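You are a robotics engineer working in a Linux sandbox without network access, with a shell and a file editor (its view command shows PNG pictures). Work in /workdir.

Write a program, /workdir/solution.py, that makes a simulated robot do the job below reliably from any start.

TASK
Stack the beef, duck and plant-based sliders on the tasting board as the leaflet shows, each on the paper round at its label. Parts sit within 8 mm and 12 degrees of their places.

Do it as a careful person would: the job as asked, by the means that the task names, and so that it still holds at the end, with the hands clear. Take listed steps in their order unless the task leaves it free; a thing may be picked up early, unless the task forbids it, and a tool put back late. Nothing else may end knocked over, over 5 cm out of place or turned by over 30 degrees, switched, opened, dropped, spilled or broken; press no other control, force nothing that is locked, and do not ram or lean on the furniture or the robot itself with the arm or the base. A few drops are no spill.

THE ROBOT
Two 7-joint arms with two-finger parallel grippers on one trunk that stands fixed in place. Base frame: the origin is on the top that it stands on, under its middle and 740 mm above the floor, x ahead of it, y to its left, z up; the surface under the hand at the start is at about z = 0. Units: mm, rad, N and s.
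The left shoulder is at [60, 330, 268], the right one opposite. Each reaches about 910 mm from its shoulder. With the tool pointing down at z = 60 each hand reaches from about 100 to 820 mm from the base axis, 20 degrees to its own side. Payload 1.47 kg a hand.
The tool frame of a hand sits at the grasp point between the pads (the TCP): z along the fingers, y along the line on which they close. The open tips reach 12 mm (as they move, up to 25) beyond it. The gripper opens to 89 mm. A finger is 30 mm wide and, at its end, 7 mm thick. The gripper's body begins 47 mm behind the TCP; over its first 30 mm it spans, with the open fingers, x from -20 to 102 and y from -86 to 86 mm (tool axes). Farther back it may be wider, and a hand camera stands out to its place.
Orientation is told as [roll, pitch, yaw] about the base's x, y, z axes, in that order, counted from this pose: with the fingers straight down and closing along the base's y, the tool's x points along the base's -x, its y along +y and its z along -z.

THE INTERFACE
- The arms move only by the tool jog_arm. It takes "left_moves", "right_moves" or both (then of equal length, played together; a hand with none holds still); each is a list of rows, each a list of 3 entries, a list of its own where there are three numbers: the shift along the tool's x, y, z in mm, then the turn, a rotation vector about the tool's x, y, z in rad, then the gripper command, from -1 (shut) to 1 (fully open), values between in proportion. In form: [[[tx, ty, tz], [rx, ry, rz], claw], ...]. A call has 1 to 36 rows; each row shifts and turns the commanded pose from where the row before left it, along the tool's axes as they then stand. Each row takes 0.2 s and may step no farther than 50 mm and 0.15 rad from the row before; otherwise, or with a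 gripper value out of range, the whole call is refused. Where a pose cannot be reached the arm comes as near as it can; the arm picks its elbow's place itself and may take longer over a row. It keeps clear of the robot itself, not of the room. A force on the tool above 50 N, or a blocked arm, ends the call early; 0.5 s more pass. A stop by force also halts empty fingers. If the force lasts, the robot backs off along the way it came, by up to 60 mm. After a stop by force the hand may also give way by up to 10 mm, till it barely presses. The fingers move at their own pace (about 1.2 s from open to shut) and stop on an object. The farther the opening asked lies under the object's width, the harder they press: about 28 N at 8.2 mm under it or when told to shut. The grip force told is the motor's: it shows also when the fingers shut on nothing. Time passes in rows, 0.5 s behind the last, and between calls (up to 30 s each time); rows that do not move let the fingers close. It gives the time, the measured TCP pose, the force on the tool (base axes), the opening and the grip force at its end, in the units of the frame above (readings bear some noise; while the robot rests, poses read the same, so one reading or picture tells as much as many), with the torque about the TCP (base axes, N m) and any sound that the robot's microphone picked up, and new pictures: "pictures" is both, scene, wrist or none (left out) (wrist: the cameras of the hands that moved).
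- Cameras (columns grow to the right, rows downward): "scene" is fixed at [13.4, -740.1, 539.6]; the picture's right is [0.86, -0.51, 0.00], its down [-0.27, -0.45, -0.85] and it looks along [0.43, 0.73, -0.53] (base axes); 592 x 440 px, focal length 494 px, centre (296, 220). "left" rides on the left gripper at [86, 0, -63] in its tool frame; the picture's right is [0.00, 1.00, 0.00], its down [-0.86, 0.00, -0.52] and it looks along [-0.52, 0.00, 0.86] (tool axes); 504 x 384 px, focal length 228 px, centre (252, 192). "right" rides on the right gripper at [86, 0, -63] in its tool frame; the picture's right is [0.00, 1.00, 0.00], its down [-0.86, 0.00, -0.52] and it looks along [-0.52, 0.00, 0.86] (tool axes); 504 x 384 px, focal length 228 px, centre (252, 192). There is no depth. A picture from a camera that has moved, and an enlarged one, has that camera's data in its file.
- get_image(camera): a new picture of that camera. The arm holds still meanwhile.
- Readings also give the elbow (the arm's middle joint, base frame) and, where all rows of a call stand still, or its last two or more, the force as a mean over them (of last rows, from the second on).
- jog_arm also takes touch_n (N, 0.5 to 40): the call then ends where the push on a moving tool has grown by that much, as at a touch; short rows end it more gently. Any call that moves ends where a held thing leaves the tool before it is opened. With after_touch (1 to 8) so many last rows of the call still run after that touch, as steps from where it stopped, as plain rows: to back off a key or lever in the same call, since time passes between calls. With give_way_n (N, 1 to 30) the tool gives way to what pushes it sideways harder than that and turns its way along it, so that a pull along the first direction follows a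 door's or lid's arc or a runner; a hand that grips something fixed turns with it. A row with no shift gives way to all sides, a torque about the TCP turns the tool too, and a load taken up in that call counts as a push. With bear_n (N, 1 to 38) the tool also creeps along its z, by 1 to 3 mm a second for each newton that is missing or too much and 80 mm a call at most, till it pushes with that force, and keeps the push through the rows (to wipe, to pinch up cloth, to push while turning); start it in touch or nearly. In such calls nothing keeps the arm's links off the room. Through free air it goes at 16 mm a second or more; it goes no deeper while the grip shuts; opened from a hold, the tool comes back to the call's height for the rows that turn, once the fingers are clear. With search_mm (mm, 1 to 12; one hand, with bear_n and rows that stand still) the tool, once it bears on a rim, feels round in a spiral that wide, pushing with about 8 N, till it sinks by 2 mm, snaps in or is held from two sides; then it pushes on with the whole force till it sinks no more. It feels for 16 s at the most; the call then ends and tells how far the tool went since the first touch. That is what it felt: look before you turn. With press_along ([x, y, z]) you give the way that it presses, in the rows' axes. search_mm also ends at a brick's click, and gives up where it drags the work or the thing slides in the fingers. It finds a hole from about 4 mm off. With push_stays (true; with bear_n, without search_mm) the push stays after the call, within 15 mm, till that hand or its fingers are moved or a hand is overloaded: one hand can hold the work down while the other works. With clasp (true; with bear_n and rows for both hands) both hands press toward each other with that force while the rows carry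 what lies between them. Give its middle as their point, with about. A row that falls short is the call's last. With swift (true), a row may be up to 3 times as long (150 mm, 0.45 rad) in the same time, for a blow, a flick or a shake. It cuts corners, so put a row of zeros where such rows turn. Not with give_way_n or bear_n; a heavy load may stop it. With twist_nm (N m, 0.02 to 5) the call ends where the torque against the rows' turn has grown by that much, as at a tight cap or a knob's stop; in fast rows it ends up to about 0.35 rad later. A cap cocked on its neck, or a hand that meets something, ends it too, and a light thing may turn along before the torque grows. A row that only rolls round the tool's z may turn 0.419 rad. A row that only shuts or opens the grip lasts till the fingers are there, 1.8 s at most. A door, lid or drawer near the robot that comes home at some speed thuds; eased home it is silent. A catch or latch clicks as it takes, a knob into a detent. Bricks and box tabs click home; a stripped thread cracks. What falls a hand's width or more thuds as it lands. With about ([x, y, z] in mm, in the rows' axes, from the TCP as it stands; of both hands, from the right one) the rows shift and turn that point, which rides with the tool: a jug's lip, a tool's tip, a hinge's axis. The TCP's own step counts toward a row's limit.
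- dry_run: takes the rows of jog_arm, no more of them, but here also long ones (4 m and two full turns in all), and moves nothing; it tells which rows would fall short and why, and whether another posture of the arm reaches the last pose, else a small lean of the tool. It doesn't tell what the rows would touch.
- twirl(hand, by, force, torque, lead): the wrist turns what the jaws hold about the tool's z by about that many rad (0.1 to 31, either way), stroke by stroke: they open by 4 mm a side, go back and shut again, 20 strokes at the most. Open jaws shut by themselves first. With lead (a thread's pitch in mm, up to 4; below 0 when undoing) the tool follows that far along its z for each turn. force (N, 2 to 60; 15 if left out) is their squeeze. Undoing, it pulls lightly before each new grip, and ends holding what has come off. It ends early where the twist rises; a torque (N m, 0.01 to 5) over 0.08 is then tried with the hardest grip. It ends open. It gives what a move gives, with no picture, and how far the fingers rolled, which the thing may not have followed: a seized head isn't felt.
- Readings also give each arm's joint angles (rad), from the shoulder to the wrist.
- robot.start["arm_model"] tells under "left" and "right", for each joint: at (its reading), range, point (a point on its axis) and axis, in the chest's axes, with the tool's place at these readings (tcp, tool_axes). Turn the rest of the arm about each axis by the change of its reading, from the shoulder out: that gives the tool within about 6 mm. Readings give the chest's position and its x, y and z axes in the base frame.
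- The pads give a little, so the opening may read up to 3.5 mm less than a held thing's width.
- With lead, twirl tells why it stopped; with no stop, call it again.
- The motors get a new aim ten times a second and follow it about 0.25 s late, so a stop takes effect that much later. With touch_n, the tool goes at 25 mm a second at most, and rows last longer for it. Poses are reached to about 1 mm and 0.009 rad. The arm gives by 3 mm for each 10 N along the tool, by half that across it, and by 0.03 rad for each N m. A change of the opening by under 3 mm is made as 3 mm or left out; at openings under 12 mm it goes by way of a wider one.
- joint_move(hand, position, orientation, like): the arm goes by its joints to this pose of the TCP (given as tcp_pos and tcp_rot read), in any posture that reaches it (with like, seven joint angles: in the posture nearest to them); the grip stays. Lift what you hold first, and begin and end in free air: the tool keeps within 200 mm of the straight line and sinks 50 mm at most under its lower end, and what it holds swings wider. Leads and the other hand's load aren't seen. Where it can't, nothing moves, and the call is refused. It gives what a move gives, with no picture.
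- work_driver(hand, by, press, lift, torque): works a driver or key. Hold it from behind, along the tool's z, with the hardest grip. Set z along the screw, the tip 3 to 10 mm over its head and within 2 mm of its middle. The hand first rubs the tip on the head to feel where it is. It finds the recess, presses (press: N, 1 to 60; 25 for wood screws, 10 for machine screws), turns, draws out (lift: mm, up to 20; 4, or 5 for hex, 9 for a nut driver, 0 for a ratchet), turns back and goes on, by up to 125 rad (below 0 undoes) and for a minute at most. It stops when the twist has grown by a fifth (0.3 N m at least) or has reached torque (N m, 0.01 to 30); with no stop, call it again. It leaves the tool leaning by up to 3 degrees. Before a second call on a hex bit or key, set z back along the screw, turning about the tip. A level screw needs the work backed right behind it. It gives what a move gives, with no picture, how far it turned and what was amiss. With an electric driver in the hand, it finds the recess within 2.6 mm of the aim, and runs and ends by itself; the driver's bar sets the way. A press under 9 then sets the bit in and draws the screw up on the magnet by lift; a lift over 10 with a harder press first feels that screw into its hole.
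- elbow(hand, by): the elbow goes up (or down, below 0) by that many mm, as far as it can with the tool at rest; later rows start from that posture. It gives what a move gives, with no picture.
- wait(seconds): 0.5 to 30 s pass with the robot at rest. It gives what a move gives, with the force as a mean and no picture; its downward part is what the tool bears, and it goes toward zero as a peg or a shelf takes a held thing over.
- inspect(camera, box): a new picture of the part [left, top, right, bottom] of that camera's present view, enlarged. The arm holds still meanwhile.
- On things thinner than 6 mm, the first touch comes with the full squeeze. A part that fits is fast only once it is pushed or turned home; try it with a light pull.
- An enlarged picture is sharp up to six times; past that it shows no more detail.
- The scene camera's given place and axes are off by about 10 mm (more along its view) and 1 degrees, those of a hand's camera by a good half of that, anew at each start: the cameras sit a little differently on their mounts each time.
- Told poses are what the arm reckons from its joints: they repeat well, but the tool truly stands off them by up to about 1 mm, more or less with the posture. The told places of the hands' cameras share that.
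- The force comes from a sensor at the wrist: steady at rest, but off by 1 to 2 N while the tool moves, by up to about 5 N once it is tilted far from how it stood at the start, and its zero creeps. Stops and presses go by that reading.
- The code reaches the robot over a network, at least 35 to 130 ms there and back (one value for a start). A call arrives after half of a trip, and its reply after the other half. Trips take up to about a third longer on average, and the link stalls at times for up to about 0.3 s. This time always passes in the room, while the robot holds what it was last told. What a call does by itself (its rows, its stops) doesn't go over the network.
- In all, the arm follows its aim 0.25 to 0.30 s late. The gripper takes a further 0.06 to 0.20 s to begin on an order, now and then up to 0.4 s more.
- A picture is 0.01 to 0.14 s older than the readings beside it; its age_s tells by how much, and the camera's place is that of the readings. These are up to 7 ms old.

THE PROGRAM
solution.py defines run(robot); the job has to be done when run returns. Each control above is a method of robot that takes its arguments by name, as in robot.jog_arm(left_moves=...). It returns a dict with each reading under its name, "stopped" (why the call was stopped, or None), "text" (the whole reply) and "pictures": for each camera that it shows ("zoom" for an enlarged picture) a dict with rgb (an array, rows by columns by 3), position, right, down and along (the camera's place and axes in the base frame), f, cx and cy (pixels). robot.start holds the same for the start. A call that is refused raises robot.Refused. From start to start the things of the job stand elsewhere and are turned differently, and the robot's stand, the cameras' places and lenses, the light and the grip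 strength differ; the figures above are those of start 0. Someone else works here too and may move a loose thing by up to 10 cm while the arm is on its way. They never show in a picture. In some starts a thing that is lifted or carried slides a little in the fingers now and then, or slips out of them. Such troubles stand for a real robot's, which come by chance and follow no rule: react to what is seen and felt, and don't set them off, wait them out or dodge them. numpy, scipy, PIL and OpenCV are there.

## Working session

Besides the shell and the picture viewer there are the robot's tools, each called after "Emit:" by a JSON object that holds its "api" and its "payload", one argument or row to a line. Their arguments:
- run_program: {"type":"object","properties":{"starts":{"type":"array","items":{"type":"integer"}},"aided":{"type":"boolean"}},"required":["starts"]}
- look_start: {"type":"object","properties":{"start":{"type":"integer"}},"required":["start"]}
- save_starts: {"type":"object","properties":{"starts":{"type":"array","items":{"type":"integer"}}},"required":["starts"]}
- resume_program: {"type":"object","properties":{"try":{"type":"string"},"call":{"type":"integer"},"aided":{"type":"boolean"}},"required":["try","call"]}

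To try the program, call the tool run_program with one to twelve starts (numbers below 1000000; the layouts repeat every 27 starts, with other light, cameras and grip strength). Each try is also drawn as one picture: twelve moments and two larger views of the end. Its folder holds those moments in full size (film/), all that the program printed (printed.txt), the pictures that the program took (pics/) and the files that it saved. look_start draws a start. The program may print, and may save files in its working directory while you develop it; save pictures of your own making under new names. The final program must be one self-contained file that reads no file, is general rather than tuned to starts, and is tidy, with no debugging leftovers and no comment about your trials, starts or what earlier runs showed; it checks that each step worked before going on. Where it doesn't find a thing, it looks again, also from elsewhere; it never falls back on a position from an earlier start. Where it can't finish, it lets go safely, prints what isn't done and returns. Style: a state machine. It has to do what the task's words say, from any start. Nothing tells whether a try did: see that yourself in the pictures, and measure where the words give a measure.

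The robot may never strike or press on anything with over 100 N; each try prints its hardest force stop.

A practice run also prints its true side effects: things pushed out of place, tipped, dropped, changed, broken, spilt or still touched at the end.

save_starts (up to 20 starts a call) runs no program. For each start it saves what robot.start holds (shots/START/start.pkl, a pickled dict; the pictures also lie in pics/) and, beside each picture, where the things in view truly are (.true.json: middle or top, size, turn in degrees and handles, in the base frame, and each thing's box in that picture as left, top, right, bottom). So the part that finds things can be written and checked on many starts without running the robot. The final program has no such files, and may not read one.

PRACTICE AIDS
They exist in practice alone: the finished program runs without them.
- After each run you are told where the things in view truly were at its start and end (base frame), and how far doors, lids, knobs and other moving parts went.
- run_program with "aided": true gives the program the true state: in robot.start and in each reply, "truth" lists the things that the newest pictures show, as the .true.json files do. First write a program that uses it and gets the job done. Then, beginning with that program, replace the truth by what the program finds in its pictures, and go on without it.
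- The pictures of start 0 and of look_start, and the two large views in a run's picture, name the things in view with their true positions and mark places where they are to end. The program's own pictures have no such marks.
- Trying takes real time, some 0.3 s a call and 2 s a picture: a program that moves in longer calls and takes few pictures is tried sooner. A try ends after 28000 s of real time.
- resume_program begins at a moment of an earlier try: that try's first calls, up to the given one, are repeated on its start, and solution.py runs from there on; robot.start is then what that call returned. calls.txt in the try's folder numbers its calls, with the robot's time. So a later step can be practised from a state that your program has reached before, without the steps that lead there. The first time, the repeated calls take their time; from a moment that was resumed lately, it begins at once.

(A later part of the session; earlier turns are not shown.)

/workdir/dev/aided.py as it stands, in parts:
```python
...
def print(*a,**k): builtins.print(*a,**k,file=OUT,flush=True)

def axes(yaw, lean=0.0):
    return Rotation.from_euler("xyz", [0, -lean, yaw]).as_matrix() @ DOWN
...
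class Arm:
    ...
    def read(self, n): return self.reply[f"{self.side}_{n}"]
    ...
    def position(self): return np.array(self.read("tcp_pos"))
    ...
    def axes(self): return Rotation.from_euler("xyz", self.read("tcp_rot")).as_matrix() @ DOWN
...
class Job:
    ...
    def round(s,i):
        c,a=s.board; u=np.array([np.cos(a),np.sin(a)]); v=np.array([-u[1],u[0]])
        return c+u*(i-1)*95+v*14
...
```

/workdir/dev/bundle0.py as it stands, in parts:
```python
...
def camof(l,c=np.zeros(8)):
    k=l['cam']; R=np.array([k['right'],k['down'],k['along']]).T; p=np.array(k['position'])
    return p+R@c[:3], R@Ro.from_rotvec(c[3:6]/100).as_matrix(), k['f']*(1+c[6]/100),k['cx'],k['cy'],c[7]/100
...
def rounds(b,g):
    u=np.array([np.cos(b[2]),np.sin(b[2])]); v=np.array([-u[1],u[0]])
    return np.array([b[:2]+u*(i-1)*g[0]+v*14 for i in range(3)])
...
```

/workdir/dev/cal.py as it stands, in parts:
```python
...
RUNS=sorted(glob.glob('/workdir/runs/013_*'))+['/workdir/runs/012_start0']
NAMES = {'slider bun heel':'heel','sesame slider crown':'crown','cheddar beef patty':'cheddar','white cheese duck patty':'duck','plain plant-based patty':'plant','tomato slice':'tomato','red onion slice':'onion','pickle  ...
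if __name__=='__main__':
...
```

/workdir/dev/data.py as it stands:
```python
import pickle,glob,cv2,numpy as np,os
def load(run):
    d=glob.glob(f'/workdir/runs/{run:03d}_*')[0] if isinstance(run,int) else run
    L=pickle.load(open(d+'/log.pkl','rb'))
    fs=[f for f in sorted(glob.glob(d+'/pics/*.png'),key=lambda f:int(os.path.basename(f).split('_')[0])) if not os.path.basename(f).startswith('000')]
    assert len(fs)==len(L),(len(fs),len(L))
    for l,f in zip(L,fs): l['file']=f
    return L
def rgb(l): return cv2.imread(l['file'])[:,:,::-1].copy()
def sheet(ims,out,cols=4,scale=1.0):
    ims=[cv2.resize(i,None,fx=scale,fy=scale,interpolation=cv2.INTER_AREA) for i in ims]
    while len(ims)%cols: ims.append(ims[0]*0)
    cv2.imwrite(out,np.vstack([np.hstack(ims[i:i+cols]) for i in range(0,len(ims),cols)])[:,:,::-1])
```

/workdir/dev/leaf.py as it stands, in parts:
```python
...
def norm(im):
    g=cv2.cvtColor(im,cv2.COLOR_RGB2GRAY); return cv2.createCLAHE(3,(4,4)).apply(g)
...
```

View /workdir/view/a.png

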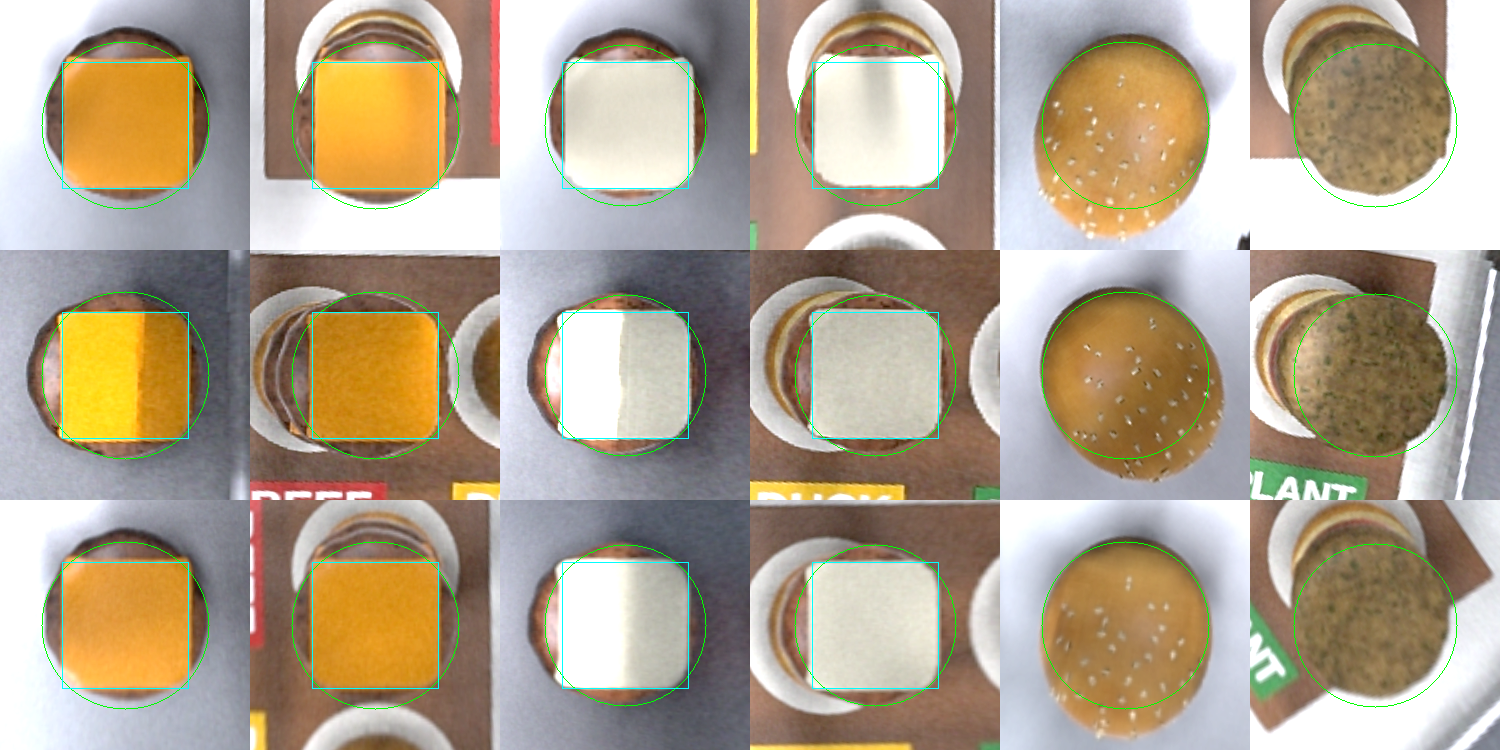

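```bash
mkdir -p /workdir/dev/src; cd /workdir; cat > dev/src/1_facts.py <<'E'
"""Stack the beef, duck and plant-based sliders on the tasting board.

A state machine surveys the table with the hand cameras, calibrates them on the
board's paper rounds, and then builds the sliders layer by layer.  Each part is
measured before the grasp, watched in the fingers and measured again on its
stack; one that has been moved or has slipped is looked for and taken anew.

Units are mm, rad and N, in the base frame unless said otherwise.
"""
from dataclasses import dataclass
from enum import Enum, auto
from itertools import combinations, permutations
from typing import NamedTuple

import cv2
import numpy as np
from scipy.ndimage import gaussian_filter1d, maximum_filter, maximum_filter1d
from scipy.optimize import least_squares, linear_sum_assignment
from scipy.spatial.transform import Rotation


# ---------------------------------------------------------------- the things

class Kind(NamedTuple):
    name: str
    width: float
    height: float
    colour: tuple     # of its top, where white paper is (1, 1, 1)
    rings: tuple      # (radius, height) of the circles that bound that colour
    square: bool      # topped by a square of cheese
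    squeeze: float    # opening under its width that just holds it
    stiffness: float  # grip force for each further mm


HEEL = Kind("bun heel", 56, 16, (.86, .77, .52), ((27.3, 16),), False, 6.0, 0.7)
CROWN = Kind("bun crown", 56, 28, (.88, .63, .35),
             ((26.5, 3), (27.3, 7), (26, 12), (22.5, 18), (16, 24), (8, 27.5)), False, 3.0, 1.8)
BEEF = Kind("cheddar beef patty", 56, 11, (.85, .52, .07), ((21.5, 10.5),), True, 1.1, 3.2)
DUCK = Kind("duck patty", 54, 13, (.90, .88, .80), ((21.5, 12.5),), True, 2.5, 1.8)
PLANT = Kind("plant-based patty", 55, 14, (.46, .37, .25),
             ((25.5, 3), (26.8, 7), (25.3, 12.5)), False, 3.0, 1.4)
TOMATO = Kind("tomato slice", 50, 10, (.72, .16, .09), ((25, 10),), False, 5.0, 0.5)
ONION = Kind("onion slice", 46, 9, (.80, .72, .85), ((22.3, 9),), False, 2.2, 2.0)
PICKLE = Kind("pickle slice", 40, 9, (.58, .62, .24), ((19.8, 9),), False, 4.5, 0.8)

# The leaflet: each slider's label colour and its layers from the bottom up.
SLIDERS = {
    "beef": ((.88, .58, .60), (HEEL, BEEF, BEEF, PICKLE, CROWN)),
    "duck": ((.95, .80, .53), (HEEL, DUCK, TOMATO, ONION, CROWN)),
    "plant": ((.47, .63, .48), (HEEL, TOMATO, PLANT, PICKLE, CROWN)),
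}
ALL_PARTS = [kind for _, layers in SLIDERS.values() for kind in layers]
BUNS = (HEEL, CROWN)

BOARD_SIZE, BOARD_TOP = (290, 130), 16.0
WOOD = (.45, .35, .31)
ROUND_RADIUS = 36.1
ROUNDS = np.array([[-95.0, 14.0], [0.0, 14.0], [95.0, 14.0]])     # in the board's axes
LABELS = np.array([[-95.0, -45.0], [0.0, -45.0], [95.0, -45.0]])
LABEL_SIZE = (66, 23)
BUN_PAN, FILLING_PAN = (280, 195), (280, 280)
PAN_FLOOR, PAN_RIM, RIM_WIDTH = 4.0, 11.0, 9.0
LEAFLET_FOOT, LEAFLET_SLOPE = 480.0, 0.33    # the leaflet leans back from about this x


# ------------------------------------------------------------------ geometry

def wrap(angle, period=2 * np.pi):
    return (angle + period / 2) % period - period / 2


def heading(angle):
    return np.stack([np.cos(angle), np.sin(angle)], axis=-1)


def distance(a, b):
    """Horizontal distance between two points."""
    return float(np.hypot(a[0] - b[0], a[1] - b[1]))


def at_height(xy, z):
    xy = np.asarray(xy, float)
    return np.concatenate([xy, np.broadcast_to(z, xy.shape[:-1])[..., None]], axis=-1)


def turned(xy, angle):
    c, s = np.cos(angle), np.sin(angle)
    return xy @ np.array([[c, s], [-s, c]])


def circle(count):
    return heading(np.arange(count) * 2 * np.pi / count)


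def rectangle(size, count, reach=0.85):
    """Points along a rectangle's sides, short of the corners, and their normals."""
    normals = np.repeat(circle(4).round(), count, axis=0)
    along = np.tile(np.linspace(-reach, reach, count), 4)[:, None] * turned(normals, np.pi / 2)
    return (normals + along) * size / 2, normals


def fingertip(opening):
    """How far the fingertips reach beyond the TCP."""
    return float(np.interp(opening, [30, 40, 50, 56, 65, 75, 89],
                           [25, 24.4, 23, 21.9, 20.2, 17.5, 12.4]))


@dataclass(eq=False)
class Slab:
    """A rectangular thing that lies flat: the board or a pan."""
    centre: np.ndarray
    yaw: float
    size: tuple

    def place(self, local):
        return self.centre + turned(local, self.yaw)

    def outside(self, xy):
        """Distance from the outline, below 0 within it."""
        over = np.abs(turned(xy - self.centre, -self.yaw)) - np.array(self.size) / 2
        return np.linalg.norm(np.maximum(over, 0), axis=-1) + np.minimum(over.max(axis=-1), 0)


@dataclass(eq=False)
class Part:
    """A slider part; its state is its centre, its tilt about x and y, and its yaw."""
    kind: Kind
    state: np.ndarray
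    score: float = 0.0

    @classmethod
    def lying(cls, kind, xy, floor, yaw=0.0):
        return cls(kind, np.array([*xy[:2], floor + kind.height / 2, 0, 0, yaw], float))

    @property
    def centre(self):
        return self.state[:3]

    @property
    def yaw(self):
        return self.state[5]

    @property
    def tilt(self):
        return float(np.hypot(*self.state[3:5]))

    @property
    def bottom(self):
        return self.state[2] - self.kind.height / 2

    @property
    def top(self):
        return self.state[2] + self.kind.height / 2 + self.kind.width / 2 * np.sin(self.tilt)


def rotations(states):
    """Rotation matrices of an array of states."""
    tilt = Rotation.from_rotvec(at_height(states[:, 3:5], 0))
    return (tilt * Rotation.from_rotvec(states[:, 5:] * [0, 0, 1])).as_matrix()
E
cat > dev/src/2_vision.py <<'E'


# -------------------------------------------------------------------- vision

class Camera:
    """What is learnt of a hand camera: its mounting error and its white."""

    def __init__(self):
        self.mount = np.zeros(6)
        self.white = np.full(3, 150.0)


class View:
    """A picture from a hand camera, with the fingers blanked out."""

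    def __init__(self, picture, camera, tcp, tool, opening):
        self.picture, self.camera = picture, camera
        self.hand = tcp, tool, opening
        self.develop()

    def aim(self, mount):
        told = np.array([self.picture[axis] for axis in ("right", "down", "along")]).T
        self.position = np.array(self.picture["position"]) + told @ mount[:3]
        self.axes = told @ Rotation.from_rotvec(mount[3:]).as_matrix()
        self.middle = np.array([self.picture["cx"], self.picture["cy"]]) - 0.5

    def develop(self):
        """Apply the camera's present calibration."""
        self.aim(self.camera.mount)
        smooth = cv2.GaussianBlur(self.picture["rgb"].astype(np.float32), (0, 0), 0.8)
        self.image = (smooth / self.camera.white).astype(np.float32)
        tcp, tool, opening = self.hand
        hidden = np.zeros(smooth.shape[:2], np.uint8)
        for side in (1, -1):
            for piece in (((-.7, 0), (8, 0), (-.7, 45), (20, 45)),
                          ((-.7, 30), (20, 30), (-.7, 70), (55, 70))):
                corners = np.array([[x, side * (opening / 2 + out), fingertip(opening) - up]
                                    for x in (-15.5, 15.5) for out, up in piece])
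                pixels = self.project(tcp + corners @ tool.T).round().astype(np.int32)
                cv2.fillConvexPoly(hidden, cv2.convexHull(pixels), 1)
        self.image[hidden > 0] = np.nan

    def project(self, points):
        local = (points - self.position) @ self.axes
        return local[..., :2] / np.maximum(local[..., 2:], 1.0) * self.picture["f"] + self.middle

    def ground(self, pixels, z):
        """Where the rays through these pixels meet the height z."""
        rays = at_height(pixels - self.middle, self.picture["f"]) @ self.axes.T
        return self.position[:2] + rays[..., :2] * (z - self.position[2]) / rays[..., 2:]

    def colours(self, points):
        """The colours at an array of points, NaN where they are not in view."""
        pixels = np.clip(self.project(points), -9, 9999).astype(np.float32)
        pixels = pixels.reshape(-1, points.shape[-2], 2)
        return cv2.remap(self.image, pixels, None, cv2.INTER_LINEAR,
                         borderValue=(np.nan,) * 3).reshape(points.shape)


def likeness(colours, colour):
    """From 0 to 1: how well colours fit a surface's own, in any shade or glare."""
    colours = colours + 0.03
    length = np.linalg.norm(colours, axis=-1)
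    tolerance = 0.025 + 0.05 * np.ptp(colour) / max(colour) + 0.008 / length
    best = np.zeros_like(length)
    for glare in (0, .01, .03, .07, .14, .25, .45):
        lit = (np.array(colour) ** 2.2 + glare * max(colour) ** 2.2) ** (1 / 2.2) + 0.04
        cosine = colours @ (lit / np.linalg.norm(lit)).astype(np.float32) / length
        best = np.maximum(best, np.exp((cosine - 1) / tolerance ** 2) / (1 + glare))
    return best


def outline(kind, sight):
    """Points and normals of the edge of a part's colour, seen along a line of sight."""
    if kind.square:
        points, normals = rectangle(2 * kind.rings[0][0], 10, reach=0.72)
        heights = kind.rings[0][1]
    else:
        normals = circle(40)
        radii, heights = np.array(kind.rings, float).T
        shear = normals @ sight[:2] / max(-sight[2], 1.0)
        outermost = np.argmax(radii + shear[:, None] * heights, axis=1)
        points, heights = normals * radii[outermost, None], heights[outermost]
    return at_height(points, heights - kind.height / 2), at_height(normals, 0)


def edge_scores(view, edge, colour, states, gap):
    """For each state and point of an edge: is there a step, with that colour inside?"""
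    frames = rotations(states).transpose(0, 2, 1)
    points, normals = states[:, None, :3] + edge[0] @ frames, edge[1] @ frames
    inner, outer = view.colours(points - gap * normals), view.colours(points + gap * normals)
    step = np.linalg.norm(np.log((inner + 0.03) / (outer + 0.03)), axis=-1)
    scores = step / (step + 0.3)
    if colour is not None:
        scores *= likeness((inner + view.colours(points - (gap + 2) * normals)) / 2, colour)
    return scores


def fit(views, edge_for, colour, guess, spread, least_seen=0.45):
    """The state near a guess whose edge best fits the views, and its score.

    Draws states at random and narrows down on the best of them, time after time.
    """
    random = np.random.default_rng(0)
    guess, spread = np.array(guess, float), np.array(spread, float)
    edges = [edge_for(view) for view in views]

    def score(states, gap):
        scores = np.hstack([edge_scores(view, edge, colour, states, gap)
                            for view, edge in zip(views, edges)])
        seen = np.maximum(np.isfinite(scores).sum(axis=1), least_seen * len(edges[0][0]))
        return np.nansum(scores, axis=1) / seen

    free = np.count_nonzero(spread)
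    mean, cloud = guess, np.diag(spread ** 2)
    for gap in np.geomspace(np.clip(spread[:2].max() * 0.7, 1.5, 5), 1.2, 4 + 2 * free):
        states = random.multivariate_normal(mean, cloud, 50 * free)
        stray = (((states - guess) / np.maximum(spread, 1e-3)) ** 2).sum(axis=1)
        best = states[np.argsort(0.002 * stray - score(states, gap))[:7 * free]]
        mean, cloud = best.mean(axis=0), 0.85 * np.cov(best.T) + 0.3 * cloud
    return mean, float(score(mean[None], 1.5)[0])


def fit_part(views, guess, shift=5.0, rise=0.0, tilt=0.0):
    """Measure a part, given how far its place, height and tilt may be from a guess."""
    kind = guess.kind
    spread = [shift, shift, rise, tilt, tilt, 0.45 * kind.square]

    def edge_for(view):
        return outline(kind, (guess.centre - view.position) @ rotations(guess.state[None])[0])

    return Part(kind, *fit(views, edge_for, kind.colour, guess.state, spread))


def plan_view(view, z, step):
    """A grid of points on a level around the camera, and the colours there."""
    reach = 1.4 * (view.position[2] - z) + 60
    xs = np.arange(max(view.position[0] - reach, -60), min(view.position[0] + reach, 580), step)
    ys = np.arange(view.position[1] - reach, view.position[1] + reach, step)
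    grid = np.stack(np.meshgrid(xs, ys, indexing="ij"), axis=-1)
    return grid, view.colours(at_height(grid, z))


def ring_mean(values, inner, outer):
    """The mean over a ring around each cell, NaN where little of it is in view."""
    span = np.arange(-int(outer), int(outer) + 1)
    radius = np.hypot(*np.meshgrid(span, span))
    kernel = ((radius >= inner) & (radius <= outer)).astype(np.float32)
    seen = cv2.filter2D(np.isfinite(values).astype(np.float32), -1, kernel)
    total = cv2.filter2D(np.nan_to_num(values).astype(np.float32), -1, kernel)
    return total / np.where(seen > 0.65 * kernel.sum(), seen, np.nan)


def peaks(grid, values, least, apart):
    """The grid points at which values have a peak, the highest first."""
    values = np.nan_to_num(values)
    found = (values > least) & (values == maximum_filter(values, apart))
    return grid[found][np.argsort(-values[found])]


def spot(view, kind, floor):
    """Places at which a view shows a patch of a part's colour and size."""
    step, radius = 3.0, max(kind.rings)[0]
    grid, colours = plan_view(view, floor + min(kind.height, 16), step)
    like = likeness(colours, kind.colour)
    patch = (ring_mean(like, 0, 0.85 * radius / step)
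             - ring_mean(like, (radius + 7) / step, (radius + 15) / step))
    return [xy for xy in peaks(grid, patch, 0.3, 11) if xy[0] < LEAFLET_FOOT + 25]


def spot_rounds(view):
    """Places at which a view shows a pale disc on wood."""
    step = 3.0
    grid, colours = plan_view(view, BOARD_TOP, step)
    logs = np.log(colours + 0.03)
    contrasts = [(ring_mean(values, 0, 28 / step) - ring_mean(values, 41 / step, 49 / step)) / full
                 for values, full in ((logs.mean(axis=-1), 0.8), (logs[..., 1] - logs[..., 0], 0.2))]
    return list(peaks(grid, np.minimum(*contrasts) * contrasts[0], 0.3, 15))


def find_board(views):
    """The board, from three paper rounds in a row; which way round it lies is left open."""
    groups = []
    for xy in (xy for view in views for xy in spot_rounds(view)):
        group = next((group for group in groups if distance(group[0], xy) < 30), None)
        if group is None:
            groups.append([xy])
        else:
            group.append(xy)
    best, board = 25.0, None
    for trio in combinations([np.mean(group, axis=0) for group in groups], 3):
        first, last = max(combinations(trio, 2), key=lambda pair: distance(*pair))
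        middle = sum(trio) - first - last
        misfit = abs(distance(first, last) - np.ptp(ROUNDS[:, 0])) / 2 \
            + distance(middle, (first + last) / 2)
        if misfit < best:
            yaw = np.arctan2(*(last - first)[::-1])
            best, board = misfit, Slab(sum(trio) / 3 - turned(ROUNDS[1], yaw), yaw, BOARD_SIZE)
    return board


def round_edge(view, centre):
    """The pixels at which a paper round ends."""
    radii = np.arange(22, 50, 0.25)
    points = at_height(centre + circle(48)[:, None] * radii[:, None], BOARD_TOP)
    fall = -gaussian_filter1d(view.colours(points).mean(axis=-1), 3, axis=1, order=1)
    whole = np.isfinite(fall).all(axis=1)
    points, fall = points[whole], fall[whole]
    steepest = fall.argmax(axis=1)
    clear = (fall.max(axis=1) > 0.01) & (steepest > 2) & (steepest < len(radii) - 3)
    return view.project(points[np.arange(len(points)), steepest][clear])


def calibrate(views, board):
    """Fit the board's place and the cameras' mounts to the edges of the rounds.

    Returns the median misfit and the number of rounds that each camera saw.
    """
    cameras = list(dict.fromkeys(view.camera for view in views))
    usual = np.tile([6, 6, 6, .008, .008, .008], len(cameras))

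    def assume(values):
        board.centre, board.yaw = values[:2], values[2]
        for camera, mount in zip(cameras, values[3:].reshape(-1, 6)):
            camera.mount = mount
        for view in views:
            view.aim(view.camera.mount)

    def misfits(values):
        assume(values)
        centres = board.place(ROUNDS)
        return np.concatenate(
            [np.linalg.norm(view.ground(pixels, BOARD_TOP) - centres[i], axis=1) - ROUND_RADIUS
             for view, i, pixels in edges] + [values[3:] / usual])

    values = np.concatenate([board.centre, [board.yaw]] + [camera.mount for camera in cameras])
    for softness in (3.0, 1.0, 0.5):
        edges = [(view, i, round_edge(view, centre)) for view in views
                 for i, centre in enumerate(board.place(ROUNDS))]
        edges = [edge for edge in edges if len(edge[2]) >= 16]
        values = least_squares(misfits, values, loss="cauchy", f_scale=softness,
                               x_scale=np.r_[1, 1, .01, usual / 6]).x
        misfit = float(np.median(np.abs(misfits(values))))
    counts = []
    for camera in cameras:
        whites = [np.nanmedian(view.colours(at_height(board.place(ROUNDS[i]) + 25 * circle(24),
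                                                      BOARD_TOP)), axis=0)
                  for view, i, _ in edges if view.camera is camera]
        counts.append(len(whites))
        if whites:
            camera.white = camera.white * np.percentile(whites, 70, axis=0)
    for view in views:
        view.develop()
    return misfit, counts


def read_labels(views, board):
    """Turn the board the right way round; returns the slider that each round is for."""
    flipped = Slab(board.place(2 * ROUNDS[1]), board.yaw + np.pi, BOARD_SIZE)
    patch = np.stack(np.meshgrid(np.linspace(-28, 28, 15), np.linspace(-9, 9, 7)), axis=-1)
    readings = []
    for slab in (board, flipped):
        tints = []
        for label in LABELS:
            points = at_height(slab.place(label + patch.reshape(-1, 2)), BOARD_TOP)
            colours = np.vstack([view.colours(points) for view in views])
            tints.append(np.diff(np.log(np.nanmean(colours, axis=0))))
        for names in permutations(SLIDERS):
            wanted = np.diff(np.log([SLIDERS[name][0] for name in names]))
            readings.append((np.linalg.norm(tints - wanted, axis=1).mean(), names, slab))
    misfit, names, slab = min(readings, key=lambda reading: np.nan_to_num(reading[0], nan=9))
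    board.centre, board.yaw = slab.centre, slab.yaw
    return names if misfit < 0.2 else None


def fit_board(views, board, shift):
    """Measure the board by where its wood ends, stacked or not."""
    points, normals = rectangle(np.array(BOARD_SIZE), 12, reach=0.92)
    label_points, label_normals = rectangle(np.array(LABEL_SIZE), 4, reach=0.7)
    points = np.vstack([points] + [label + label_points for label in LABELS]
                       + [centre + ROUND_RADIUS * circle(16) for centre in ROUNDS])
    normals = np.vstack([normals] + [-label_normals] * 3 + [-circle(16)] * 3)
    edge = at_height(points, 0), at_height(normals, 0)
    state, score = fit(views, lambda view: edge, WOOD, [*board.centre, BOARD_TOP, 0, 0, board.yaw],
                       [shift, shift, 0, 0, 0, shift / 150], least_seen=0.25)
    return Slab(state[:2], state[5], BOARD_SIZE), score


def fit_pan(views, parts, size):
    """Measure the pan that these parts lie in."""
    centre, sides, degrees = cv2.minAreaRect(np.float32([part.centre[:2] for part in parts]))
    yaw = np.radians(degrees + 90 * (sides[1] > sides[0]))
    edge = [at_height(values, 0) for values in rectangle(np.array(size) - 3, 10)]
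    state, score = fit(views, lambda view: edge, None, [*centre, PAN_RIM - 2, 0, 0, yaw],
                       [8, 8, 0, 0, 0, 0.06])
    return Slab(state[:2], state[5], size), score
E
cat > dev/vt.py <<'E'
import sys,types,time; sys.path.insert(0,'/workdir/dev')
from data import *
src=''.join(open(f).read() for f in sorted(glob.glob('/workdir/dev/src/[12]_*.py')))
exec(compile(src,'sol','exec'))
np.set_printoptions(precision=1,suppress=True,linewidth=200)
RUNS=sorted(glob.glob('/workdir/runs/013_*'))+['/workdir/runs/012_start0']
KN={'slider bun heel':HEEL,'sesame slider crown':CROWN,'cheddar beef patty':BEEF,'white cheese duck patty':DUCK,'plain plant-based patty':PLANT,'tomato slice':TOMATO,'red onion slice':ONION,'pickle slice':PICKLE}
SH=dict(heel=HEEL,crown=CROWN,cheddar=BEEF,duck=DUCK,plant=PLANT,tomato=TOMATO,onion=ONION,pickle=PICKLE)
def mkview(l,cams): return View(dict(l['cam'],rgb=rgb(l)),cams[l['side']],l['pos'],l['axes'],l['width'])
def setup(run,verbose=False):
    L=load(run); cams=dict(left=Camera(),right=Camera())
    V=[mkview(l,cams) for l in L[:12]]; t0=time.time()
    b=find_board([v for v,l in zip(V,L) if l['tag']=='survey'])
    tb=[t for l in L[:12] for t in l['truth'] if t['name']=='tasting board'][0]
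    r=calibrate(V,b); names=read_labels(V,b)
    if verbose: print(run[-7:],r,names,b.centre-tb['centre'][:2],'%.1f'%np.degrees(wrap(b.yaw-np.radians(tb['yaw']))),cams['left'].white,'%.1fs'%(time.time()-t0),[len(spot_rounds(v)) for v in V],'fit',[(np.round(f.centre-b.centre,1),round(s,2)) for f,s in [fit_board(V,b,3)]])
    return L,cams,V,b
if __name__=='__main__':
    out={}
    for run in RUNS:
        L,cams,V,b=setup(run,True); out[run]=({k:(c.mount,c.white) for k,c in cams.items()},(b.centre,b.yaw))
    pickle.dump(out,open('/workdir/dev/cal2.pkl','wb'))
def quick(run):
    c,b=pickle.load(open('/workdir/dev/cal2.pkl','rb'))[run]; cams={}
    for k in c: cams[k]=Camera(); cams[k].mount,cams[k].white=c[k]
    return load(run),cams,Slab(*b,BOARD_SIZE)
E
python3 dev/vt.py
```

```text
start14 (0.164870051702259, [15, 14]) ('beef', 'duck', 'plant') [ 0.6 -0.3] 0.0 [188.9 176.1 158.4] 0.6s [4, 12, 16, 12, 9, 13, 5, 14, 15, 12, 9, 17] fit [(array([-0.1,  0.1]), 0.48)]
start16 (0.29003358055472717, [15, 14]) ('beef', 'duck', 'plant') [-0.  -0.2] 0.2 [150.1 138.5 124.9] 0.7s [4, 16, 18, 15, 11, 11, 6, 14, 20, 16, 11, 15] fit [(array([-0.1,  0.1]), 0.47)]
_start2 (0.1669468716347282, [12, 15]) ('beef', 'duck', 'plant') [-0.9 -0.5] 0.4 [171.3 160.6 149.2] 0.6s [4, 4, 16, 15, 10, 16, 9, 20, 17, 13, 13, 16] fit [(array([0.2, 0. ]), 0.49)]
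start21 (0.20241547037999652, [17, 11]) ('beef', 'duck', 'plant') [ 0.5 -0.7] 0.7 [180.6 180.5 170. ] 0.7s [9, 13, 18, 12, 11, 13, 4, 11, 17, 15, 9, 17] fit [(array([-0.3, -0.1]), 0.47)]
start25 (0.15192198138456092, [14, 14]) ('beef', 'duck', 'plant') [-0.3 -0.2] -0.3 [130.4 127.6 115.5] 0.5s [4, 9, 14, 13, 9, 14, 8, 17, 17, 13, 8, 15] fit [(array([-0.2,  0.1]), 0.47)]
start35 (0.12359069184515192, [17, 11]) ('beef', 'duck', 'plant') [-0.4 -0.1] -0.5 [164.5 156.4 137.4] 0.6s [10, 17, 20, 13, 8, 18, 3, 12, 17, 13, 9, 17] fit [(array([-0.1, -0.1]), 0.48)]
start39 (0.15601959586046377, [18, 12]) ('beef', 'duck', 'plant') [-0.3  0.2] 0.3 [156.  151.  139.2] 0.6s [10, 18, 24, 13, 11, 17, 2, 12, 17, 12, 13, 13] fit [(array([0., 0.]), 0.46)]
_start4 (0.15683945305158176, [12, 16]) ('beef', 'duck', 'plant') [-0.  -0.2] 0.4 [151.9 150.1 138.3] 0.6s [3, 5, 12, 12, 7, 15, 9, 18, 16, 11, 9, 14] fit [(array([-0.2,  0.5]), 0.48)]
_start5 (0.1586721414176182, [18, 10]) ('beef', 'duck', 'plant') [ 0.1 -1. ] -0.0 [145.6 142.8 132. ] 0.6s [10, 15, 22, 11, 12, 13, 2, 12, 17, 12, 13, 16] fit [(array([-0.2, -0.3]), 0.48)]
_start9 (0.15315844746245233, [14, 14]) ('beef', 'duck', 'plant') [-0.2  0.8] -0.2 [189.7 194.4 186. ] 0.5s [6, 17, 18, 15, 9, 13, 6, 11, 18, 16, 9, 11] fit [(array([-0.1,  0.1]), 0.47)]
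_start0 (0.19678402593508437, [12, 10]) ('beef', 'duck', 'plant') [-0.1 -0.2] 1.0 [150.6 146.3 132. ] 0.5s [4, 4, 13, 11, 13, 14, 0, 7, 15, 12, 8, 12] fit [(array([-0.1, -0.3]), 0.49)]
```

```bash
cd /workdir; python3 - <<'E'
p='dev/src/2_vision.py'; s=open(p).read()
s=s.replace("return list(peaks(grid, np.minimum(*contrasts) * contrasts[0], 0.3, 15))","return list(peaks(grid, np.where(np.minimum(*contrasts) > 0.5, sum(contrasts), 0), 1.2, 15))")
open(p,'w').write(s)
E
python3 dev/vt.py | cut -c1-150
cat > dev/vt2.py <<'E'
from vt import *
from collections import defaultdict
R=defaultdict(list); rng=np.random.default_rng(1); t0=time.time(); n=0
for run in RUNS:
    L,cams,b=quick(run)
    for i,l in enumerate(L):
        if l['tag'] not in sys.argv[1:]: continue
        k=SH[l['kind']]
        ts=[t for t in l['truth'] if KN.get(t['name']) is k]
        if not ts: continue
        t=min(ts,key=lambda t:np.linalg.norm(np.array(t['centre'])-l['pos']))
        if np.linalg.norm((np.array(t['centre'])-l['pos'])[:2])>40 or t['tilt']>6: continue
        v=mkview(l,cams); true=Part.lying(k,t['centre'],t['foot_top_z'][0],np.radians(t['yaw']))
        held=l['tag'] in('over','lifted')
        g=Part.lying(k,true.centre[:2]+rng.normal(0,2 if held else 3,2),true.bottom+held*rng.normal(0,3),rng.uniform(0,7))
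        p=fit_part([v],g,shift=3 if held else 5,rise=4*held); n+=1
        e=(p.centre-true.centre)@l['axes']
        e=np.r_[turned((p.centre-true.centre)[:2],-np.arctan2(l['axes'][1,0],l['axes'][0,0])),p.centre[2]-true.centre[2]]
        row=[*e,np.degrees(wrap(p.yaw-true.yaw,np.pi/2))*k.square,p.score]
        R[k.name,l['tag']].append(row)
        if np.hypot(*e[:2])>(5 if held else 3) or abs(row[3])>6: print('BAD',run[-7:],i,l['tag'],k.name,np.array(row).round(2))
print((time.time()-t0)/n)
np.set_printoptions(precision=2)
for k in sorted(R):
    X=np.array(R[k]); print('%-20s %-7s %3d'%(*k,len(X)),'mean',X.mean(0)[:4],'sd',X.std(0)[:4],'score',np.percentile(X[:,4],[0,10,50]))
E
cd dev; python3 vt2.py pre placed down
```

```text
start14 (0.16266470940569633, [15, 14]) ('beef', 'duck', 'plant') [ 0.6 -0.3] 0.0 [188.9 176.1 158.4] 0.4s [0, 3, 3, 3, 3, 3, 0, 2, 3, 4, 3, 5] fit [(
start16 (0.29344574973082516, [15, 14]) ('beef', 'duck', 'plant') [-0.  -0.2] 0.2 [150.1 138.5 124.9] 0.5s [1, 3, 3, 3, 5, 3, 1, 2, 3, 4, 4, 4] fit [(
_start2 (0.17129568580089938, [12, 15]) ('beef', 'duck', 'plant') [-0.9 -0.5] 0.4 [171.3 160.6 149.2] 0.5s [0, 0, 5, 3, 3, 3, 0, 4, 4, 3, 4, 3] fit [(
start21 (0.19930415760418185, [17, 11]) ('beef', 'duck', 'plant') [ 0.5 -0.7] 0.7 [180.6 180.5 170. ] 0.5s [3, 3, 4, 3, 5, 3, 1, 0, 3, 3, 3, 6] fit [(
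start25 (0.14946443392519626, [14, 14]) ('beef', 'duck', 'plant') [-0.3 -0.2] -0.3 [130.4 127.6 115.5] 0.4s [0, 2, 3, 3, 3, 3, 1, 3, 3, 5, 3, 4] fit [
start35 (0.12323296085713054, [17, 11]) ('beef', 'duck', 'plant') [-0.4 -0.1] -0.5 [164.5 156.4 137.4] 0.4s [3, 4, 5, 4, 3, 4, 1, 2, 3, 4, 3, 5] fit [
start39 (0.15465275580437066, [18, 12]) ('beef', 'duck', 'plant') [-0.3  0.2] 0.3 [156.  151.  139.2] 0.5s [2, 3, 6, 4, 3, 3, 0, 0, 5, 3, 4, 4] fit [(
_start4 (0.15444497077588437, [12, 16]) ('beef', 'duck', 'plant') [-0.1 -0.2] 0.4 [151.9 150.1 138.3] 0.5s [1, 0, 3, 3, 3, 3, 2, 3, 4, 3, 3, 3] fit [(
_start5 (0.15474127232985424, [18, 10]) ('beef', 'duck', 'plant') [ 0.1 -1. ] -0.0 [145.6 142.8 132. ] 0.4s [3, 3, 4, 3, 3, 3, 0, 0, 1, 4, 5, 5] fit [
_start9 (0.15474270808766732, [14, 14]) ('beef', 'duck', 'plant') [-0.2  0.8] -0.2 [189.7 194.4 186. ] 0.4s [2, 4, 5, 4, 4, 4, 0, 2, 3, 4, 3, 4] fit [
_start0 (0.18937707149030203, [12, 10]) ('beef', 'duck', 'plant') [-0.1 -0.2] 1.0 [150.6 146.3 132. ] 0.5s [0, 0, 3, 3, 3, 3, 0, 0, 1, 5, 3, 3] fit [(
BAD start14 16 down bun heel [ 3.7  1.1  0.  -0.   0.6]
BAD start14 28 down bun heel [ 3.6  1.1  0.  -0.   0.6]
BAD start14 46 down tomato slice [ 2.1 -2.7  0.  -0.   0.7]
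BAD start14 54 pre tomato slice [ 3.  -1.4  0.  -0.   0.8]
BAD start14 58 down tomato slice [ 2.9 -1.6  0.  -0.   0.6]
BAD start14 59 placed tomato slice [ 3.6 -1.3  0.   0.   0.7]
BAD start14 64 down plant-based patty [ 3.2 -1.8  0.  -0.   0.6]
BAD start14 82 down pickle slice [ 3.4 -3.1  0.   0.   0.5]
BAD start14 89 placed bun crown [ 3.   1.3  0.  -0.   0.6]
BAD start14 94 down bun crown [3.5 2.4 0.  0.  0.5]
BAD start14 95 placed bun crown [3.2 1.5 0.  0.  0.5]
BAD start16 36 pre duck patty [-0.6  0.2  0.  16.5  0.4]
BAD start16 41 placed duck patty [ -1.   -0.7   0.  -36.5   0.3]
BAD start16 55 down cheddar beef patty [ -0.7  -1.2   0.  -25.7   0.5]
BAD start16 97 down bun crown [2.7 1.3 0.  0.  0.5]
BAD _start2 16 down bun heel [ 3.5 -0.1  0.  -0.   0.6]
BAD _start2 22 down bun heel [ 3.2 -0.2  0.  -0.   0.6]
BAD _start2 28 down bun heel [ 2.9 -2.6  0.   0.   0.6]
BAD _start2 83 down pickle slice [-1.1  2.8  0.  -0.   0.5]
BAD _start2 110 down bun crown [ 5.3 -0.   0.  -0.   0.5]
BAD _start2 111 placed bun crown [8.7 0.3 0.  0.  0.5]
BAD _start2 116 down bun crown [ 5.6 -1.8  0.   0.   0.5]
BAD _start2 117 placed bun crown [-2.8 -1.2  0.  -0.   0.4]
BAD _start2 123 placed bun crown [5.6 2.1 0.  0.  0.5]
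BAD start21 28 down bun heel [ 2.8  2.1  0.  -0.   0.6]
BAD start21 89 down bun crown [ 2.6  1.8  0.  -0.   0.6]
BAD start21 90 placed bun crown [3.  0.7 0.  0.  0.5]
BAD start21 95 down bun crown [ 4.   1.8  0.  -0.   0.6]
BAD start21 96 placed bun crown [3.  0.9 0.  0.  0.5]
BAD start21 101 down bun crown [3.5 1.5 0.  0.  0.6]
BAD start21 102 placed bun crown [ 2.8  1.2  0.  -0.   0.5]
BAD start25 36 pre duck patty [ 0.1  0.3  0.  16.6  0.4]
BAD start25 42 pre cheddar beef patty [-5.8  1.9  0.  -0.   0.8]
BAD start25 43 pre cheddar beef patty [ -1.4  -0.    0.  -32.8   0.5]
BAD start25 60 down tomato slice [ 3.8  1.   0.  -0.   0.7]
BAD start25 69 down cheddar beef patty [ 0.6  0.9  0.  36.8  0.5]
BAD start25 70 placed cheddar beef patty [-0.2  0.6  0.  41.3  0.5]
BAD start25 93 down bun crown [2.5 4.6 0.  0.  0.5]
BAD start25 94 placed bun crown [ 3.5 -0.4  0.  -0.   0.5]
BAD start25 99 down bun crown [-2.5 -2.2  0.   0.   0.5]
BAD start25 100 placed bun crown [-4.4 -1.5  0.  -0.   0.4]
BAD start25 101 pre bun crown [-2.8  2.2  0.   0.   0.4]
BAD start35 53 placed cheddar beef patty [ -0.5   0.2   0.  -43.    0.5]
BAD start35 82 down pickle slice [ 3.2 -0.1  0.  -0.   0.7]
BAD start35 100 down bun crown [2.9 1.1 0.  0.  0.7]
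BAD start35 101 placed bun crown [5.  1.6 0.  0.  0.5]
BAD start39 41 placed duck patty [-1.5  1.   0.  38.8  0.2]
BAD start39 49 down tomato slice [ 3.6  1.3  0.  -0.   0.7]
BAD start39 61 down tomato slice [1.4 3.1 0.  0.  0.6]
BAD start39 73 down pickle slice [ 2.4 -2.4  0.  -0.   0.6]
BAD start39 109 down bun crown [10.4  2.   0.  -0.   0.5]
BAD start39 110 placed bun crown [5.6 0.7 0.  0.  0.5]
BAD _start4 22 down bun heel [ 3.  -1.6  0.   0.   0.6]
BAD _start4 102 down bun crown [-2.  -2.6  0.   0.   0.5]
BAD _start4 103 placed bun crown [-2.6 -1.5  0.  -0.   0.5]
BAD _start4 104 pre bun crown [-0.5 -3.   0.   0.   0.5]
BAD _start4 109 placed bun crown [-3.3 -1.5  0.   0.   0.4]
BAD _start5 16 down bun heel [ 3.7  0.8  0.  -0.   0.6]
BAD _start5 22 down bun heel [ 3.3  0.1  0.  -0.   0.6]
BAD _start5 24 pre bun heel [ 3.  -0.5  0.   0.   0.7]
BAD _start5 28 down bun heel [2.8 1.3 0.  0.  0.6]
BAD _start5 74 down cheddar beef patty [  0.7  -0.7   0.  -25.    0.4]
BAD _start5 92 down pickle slice [1.3 3.3 0.  0.  0.4]
BAD _start5 98 down bun crown [ 6.5 -0.5  0.  -0.   0.5]
BAD _start5 99 placed bun crown [ 3.8 -0.2  0.  -0.   0.6]
BAD _start5 104 down bun crown [ 6.2 -0.6  0.   0.   0.5]
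BAD _start5 105 placed bun crown [ 3.7 -0.6  0.   0.   0.5]
BAD _start5 112 down bun crown [ 4.5 -0.4  0.  -0.   0.5]
BAD _start5 113 placed bun crown [ 3.7  1.9  0.  -0.   0.5]
BAD _start9 30 pre cheddar beef patty [-0.1 -0.1  0.  37.1  0.5]
BAD _start9 46 down tomato slice [ 3.7  0.5  0.  -0.   0.8]
BAD _start9 70 down pickle slice [ 2.2 -3.2  0.  -0.   0.6]
BAD _start9 87 pre bun crown [-2.6 -1.6  0.   0.   0.6]
BAD _start0 54 pre tomato slice [2.5 2.1 0.  0.  0.7]
BAD _start0 59 placed tomato slice [ 3.   0.6  0.  -0.   0.7]
BAD _start0 64 down cheddar beef patty [  0.3   1.7   0.  -22.4   0.5]
BAD _start0 65 placed cheddar beef patty [-0.9  1.1  0.  35.1  0.4]
BAD _start0 70 down pickle slice [ 1.4  3.9  0.  -0.   0.6]
BAD _start0 89 placed bun crown [ 3.2  0.3  0.  -0.   0.5]
0.021303718821926082
bun crown            down     33 mean [2.3  0.24 0.   0.  ] sd [2.72 1.42 0.   0.  ] score [0.39 0.44 0.51]
bun crown            placed   33 mean [2.08 0.31 0.   0.  ] sd [2.68 1.01 0.   0.  ] score [0.42 0.47 0.51]
bun crown            pre      34 mean [ 1.1 -0.4  0.   0. ] sd [1.65 1.02 0.   0.  ] score [0.44 0.49 0.54]
bun heel             down     33 mean [2.12 0.23 0.   0.  ] sd [1.03 1.04 0.   0.  ] score [0.45 0.54 0.6 ]
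bun heel             placed   33 mean [ 1.35 -0.14  0.    0.  ] sd [0.62 0.6  0.   0.  ] score [0.61 0.66 0.7 ]
bun heel             pre      33 mean [ 1.86 -0.13  0.    0.  ] sd [0.66 0.48 0.   0.  ] score [0.59 0.63 0.65]
cheddar beef patty   down     21 mean [-0.27 -0.25  0.   -1.84] sd [ 0.86  0.97  0.   12.1 ] score [0.44 0.52 0.73]
cheddar beef patty   placed   21 mean [-0.38 -0.22  0.    1.74] sd [ 0.75  0.8   0.   15.01] score [0.44 0.48 0.73]
cheddar beef patty   pre      32 mean [-0.47 -0.29  0.    0.51] sd [1.11 0.67 0.   8.76] score [0.45 0.7  0.74]
duck patty           down     11 mean [-0.03 -0.13  0.   -0.08] sd [0.58 1.13 0.   0.91] score [0.66 0.67 0.71]
duck patty           placed   11 mean [-0.29 -0.23  0.    0.57] sd [ 0.75  0.79  0.   16.08] score [0.25 0.29 0.8 ]
duck patty           pre      11 mean [-0.15 -0.07  0.    2.92] sd [0.38 0.62 0.   6.44] score [0.41 0.42 0.78]
onion slice          down     10 mean [-0.61  0.04  0.    0.  ] sd [0.84 1.03 0.   0.  ] score [0.62 0.63 0.68]
onion slice          placed   10 mean [-0.26 -0.21  0.    0.  ] sd [0.82 0.79 0.   0.  ] score [0.68 0.7  0.75]
onion slice          pre      18 mean [-0.6   0.73  0.    0.  ] sd [0.73 0.63 0.   0.  ] score [0.65 0.66 0.68]
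pickle slice         down     20 mean [ 1.53 -0.11  0.    0.  ] sd [1.24 2.03 0.   0.  ] score [0.44 0.5  0.59]
pickle slice         placed   20 mean [ 0.68 -0.07  0.    0.  ] sd [1.05 0.83 0.   0.  ] score [0.57 0.6  0.65]
pickle slice         pre      36 mean [0.74 0.32 0.   0.  ] sd [0.72 1.09 0.   0.  ] score [0.55 0.56 0.68]
plant-based patty    down     11 mean [0.4  0.59 0.   0.  ] sd [1.32 1.27 0.   0.  ] score [0.47 0.5  0.55]
plant-based patty    placed   11 mean [-0.46  0.13  0.    0.  ] sd [0.98 1.09 0.   0.  ] score [0.48 0.51 0.59]
plant-based patty    pre      12 mean [-1.03  0.4   0.    0.  ] sd [0.64 0.72 0.   0.  ] score [0.59 0.61 0.64]
tomato slice         down     19 mean [2.35 0.16 0.   0.  ] sd [0.93 1.34 0.   0.  ] score [0.55 0.61 0.68]
tomato slice         placed   19 mean [2.07 0.02 0.   0.  ] sd [0.67 0.88 0.   0.  ] score [0.63 0.66 0.69]
tomato slice         pre      39 mean [ 1.6  -0.12  0.    0.  ] sd [0.78 0.7  0.   0.  ] score [0.71 0.75 0.77]
```

```bash
cd /workdir/dev; cat >> vt.py <<'E'
def draw(v,parts,size=240,zoom=None,centre=None,mode='rgb',kind=None):
    c=v.project(parts[0][0].centre if centre is None else centre); d=np.linalg.norm((parts[0][0].centre if centre is None else centre)-v.position)
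    z=zoom or size/(95*228/d)
    M=np.array([[z,0,size/2-z*c[0]],[0,z,size/2-z*c[1]]])
    im=cv2.warpAffine(np.nan_to_num(v.image),M,(size,size))
    if mode=='like': im=np.repeat(likeness(im,parts[0][0].kind.colour)[...,None],3,2)
    else: im=np.clip(im*1.3,0,1)**.7
    im=(im*255).astype(np.uint8).copy()
    for p,col in parts:
        R=rotations(p.state[None])[0]; e=outline(p.kind,(p.centre-v.position)@R)
        for q in v.project(p.centre+e[0]@R.T)@M[:,:2].T+M[:,2]: cv2.circle(im,tuple(int(round(x)) for x in q),1,col,-1)
    return im
def truepart(l,k):
    ts=[t for t in l['truth'] if KN.get(t['name']) is k]
    if not ts: return None
    t=min(ts,key=lambda t:np.linalg.norm(np.array(t['centre'])-l['pos']))
    if np.linalg.norm((np.array(t['centre'])-l['pos'])[:2])>40 or t['tilt']>6: return None
    return Part.lying(k,t['centre'],t['foot_top_z'][0],np.radians(t['yaw']))
E
cat > /tmp/a.py <<'E'
import sys; sys.path.insert(0,'/workdir/dev')
from vt import *
ims=[];ls=[]
for r,i in (('start2',111),('start39',109),('start25',100),('start5',98),('start9',87),('start14',88),('start14',16),('start14',17),('start14',59),('start14',82),('start14',64),('start14',78)):
    L,cams,b=quick('/workdir/runs/013_'+r); l=L[i]; k=SH[l['kind']]; v=mkview(l,cams); t=truepart(l,k); p=fit_part([v],t)
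    ims.append(draw(v,[(t,(0,255,0)),(p,(0,0,255))])); ls.append(draw(v,[(t,(0,255,0))],mode='like'))
sheet(ims[:6]+ls[:6]+ims[6:]+ls[6:],'/workdir/view/a.png',cols=6)
E
python3 /tmp/a.py
```

```text
(no output)
```

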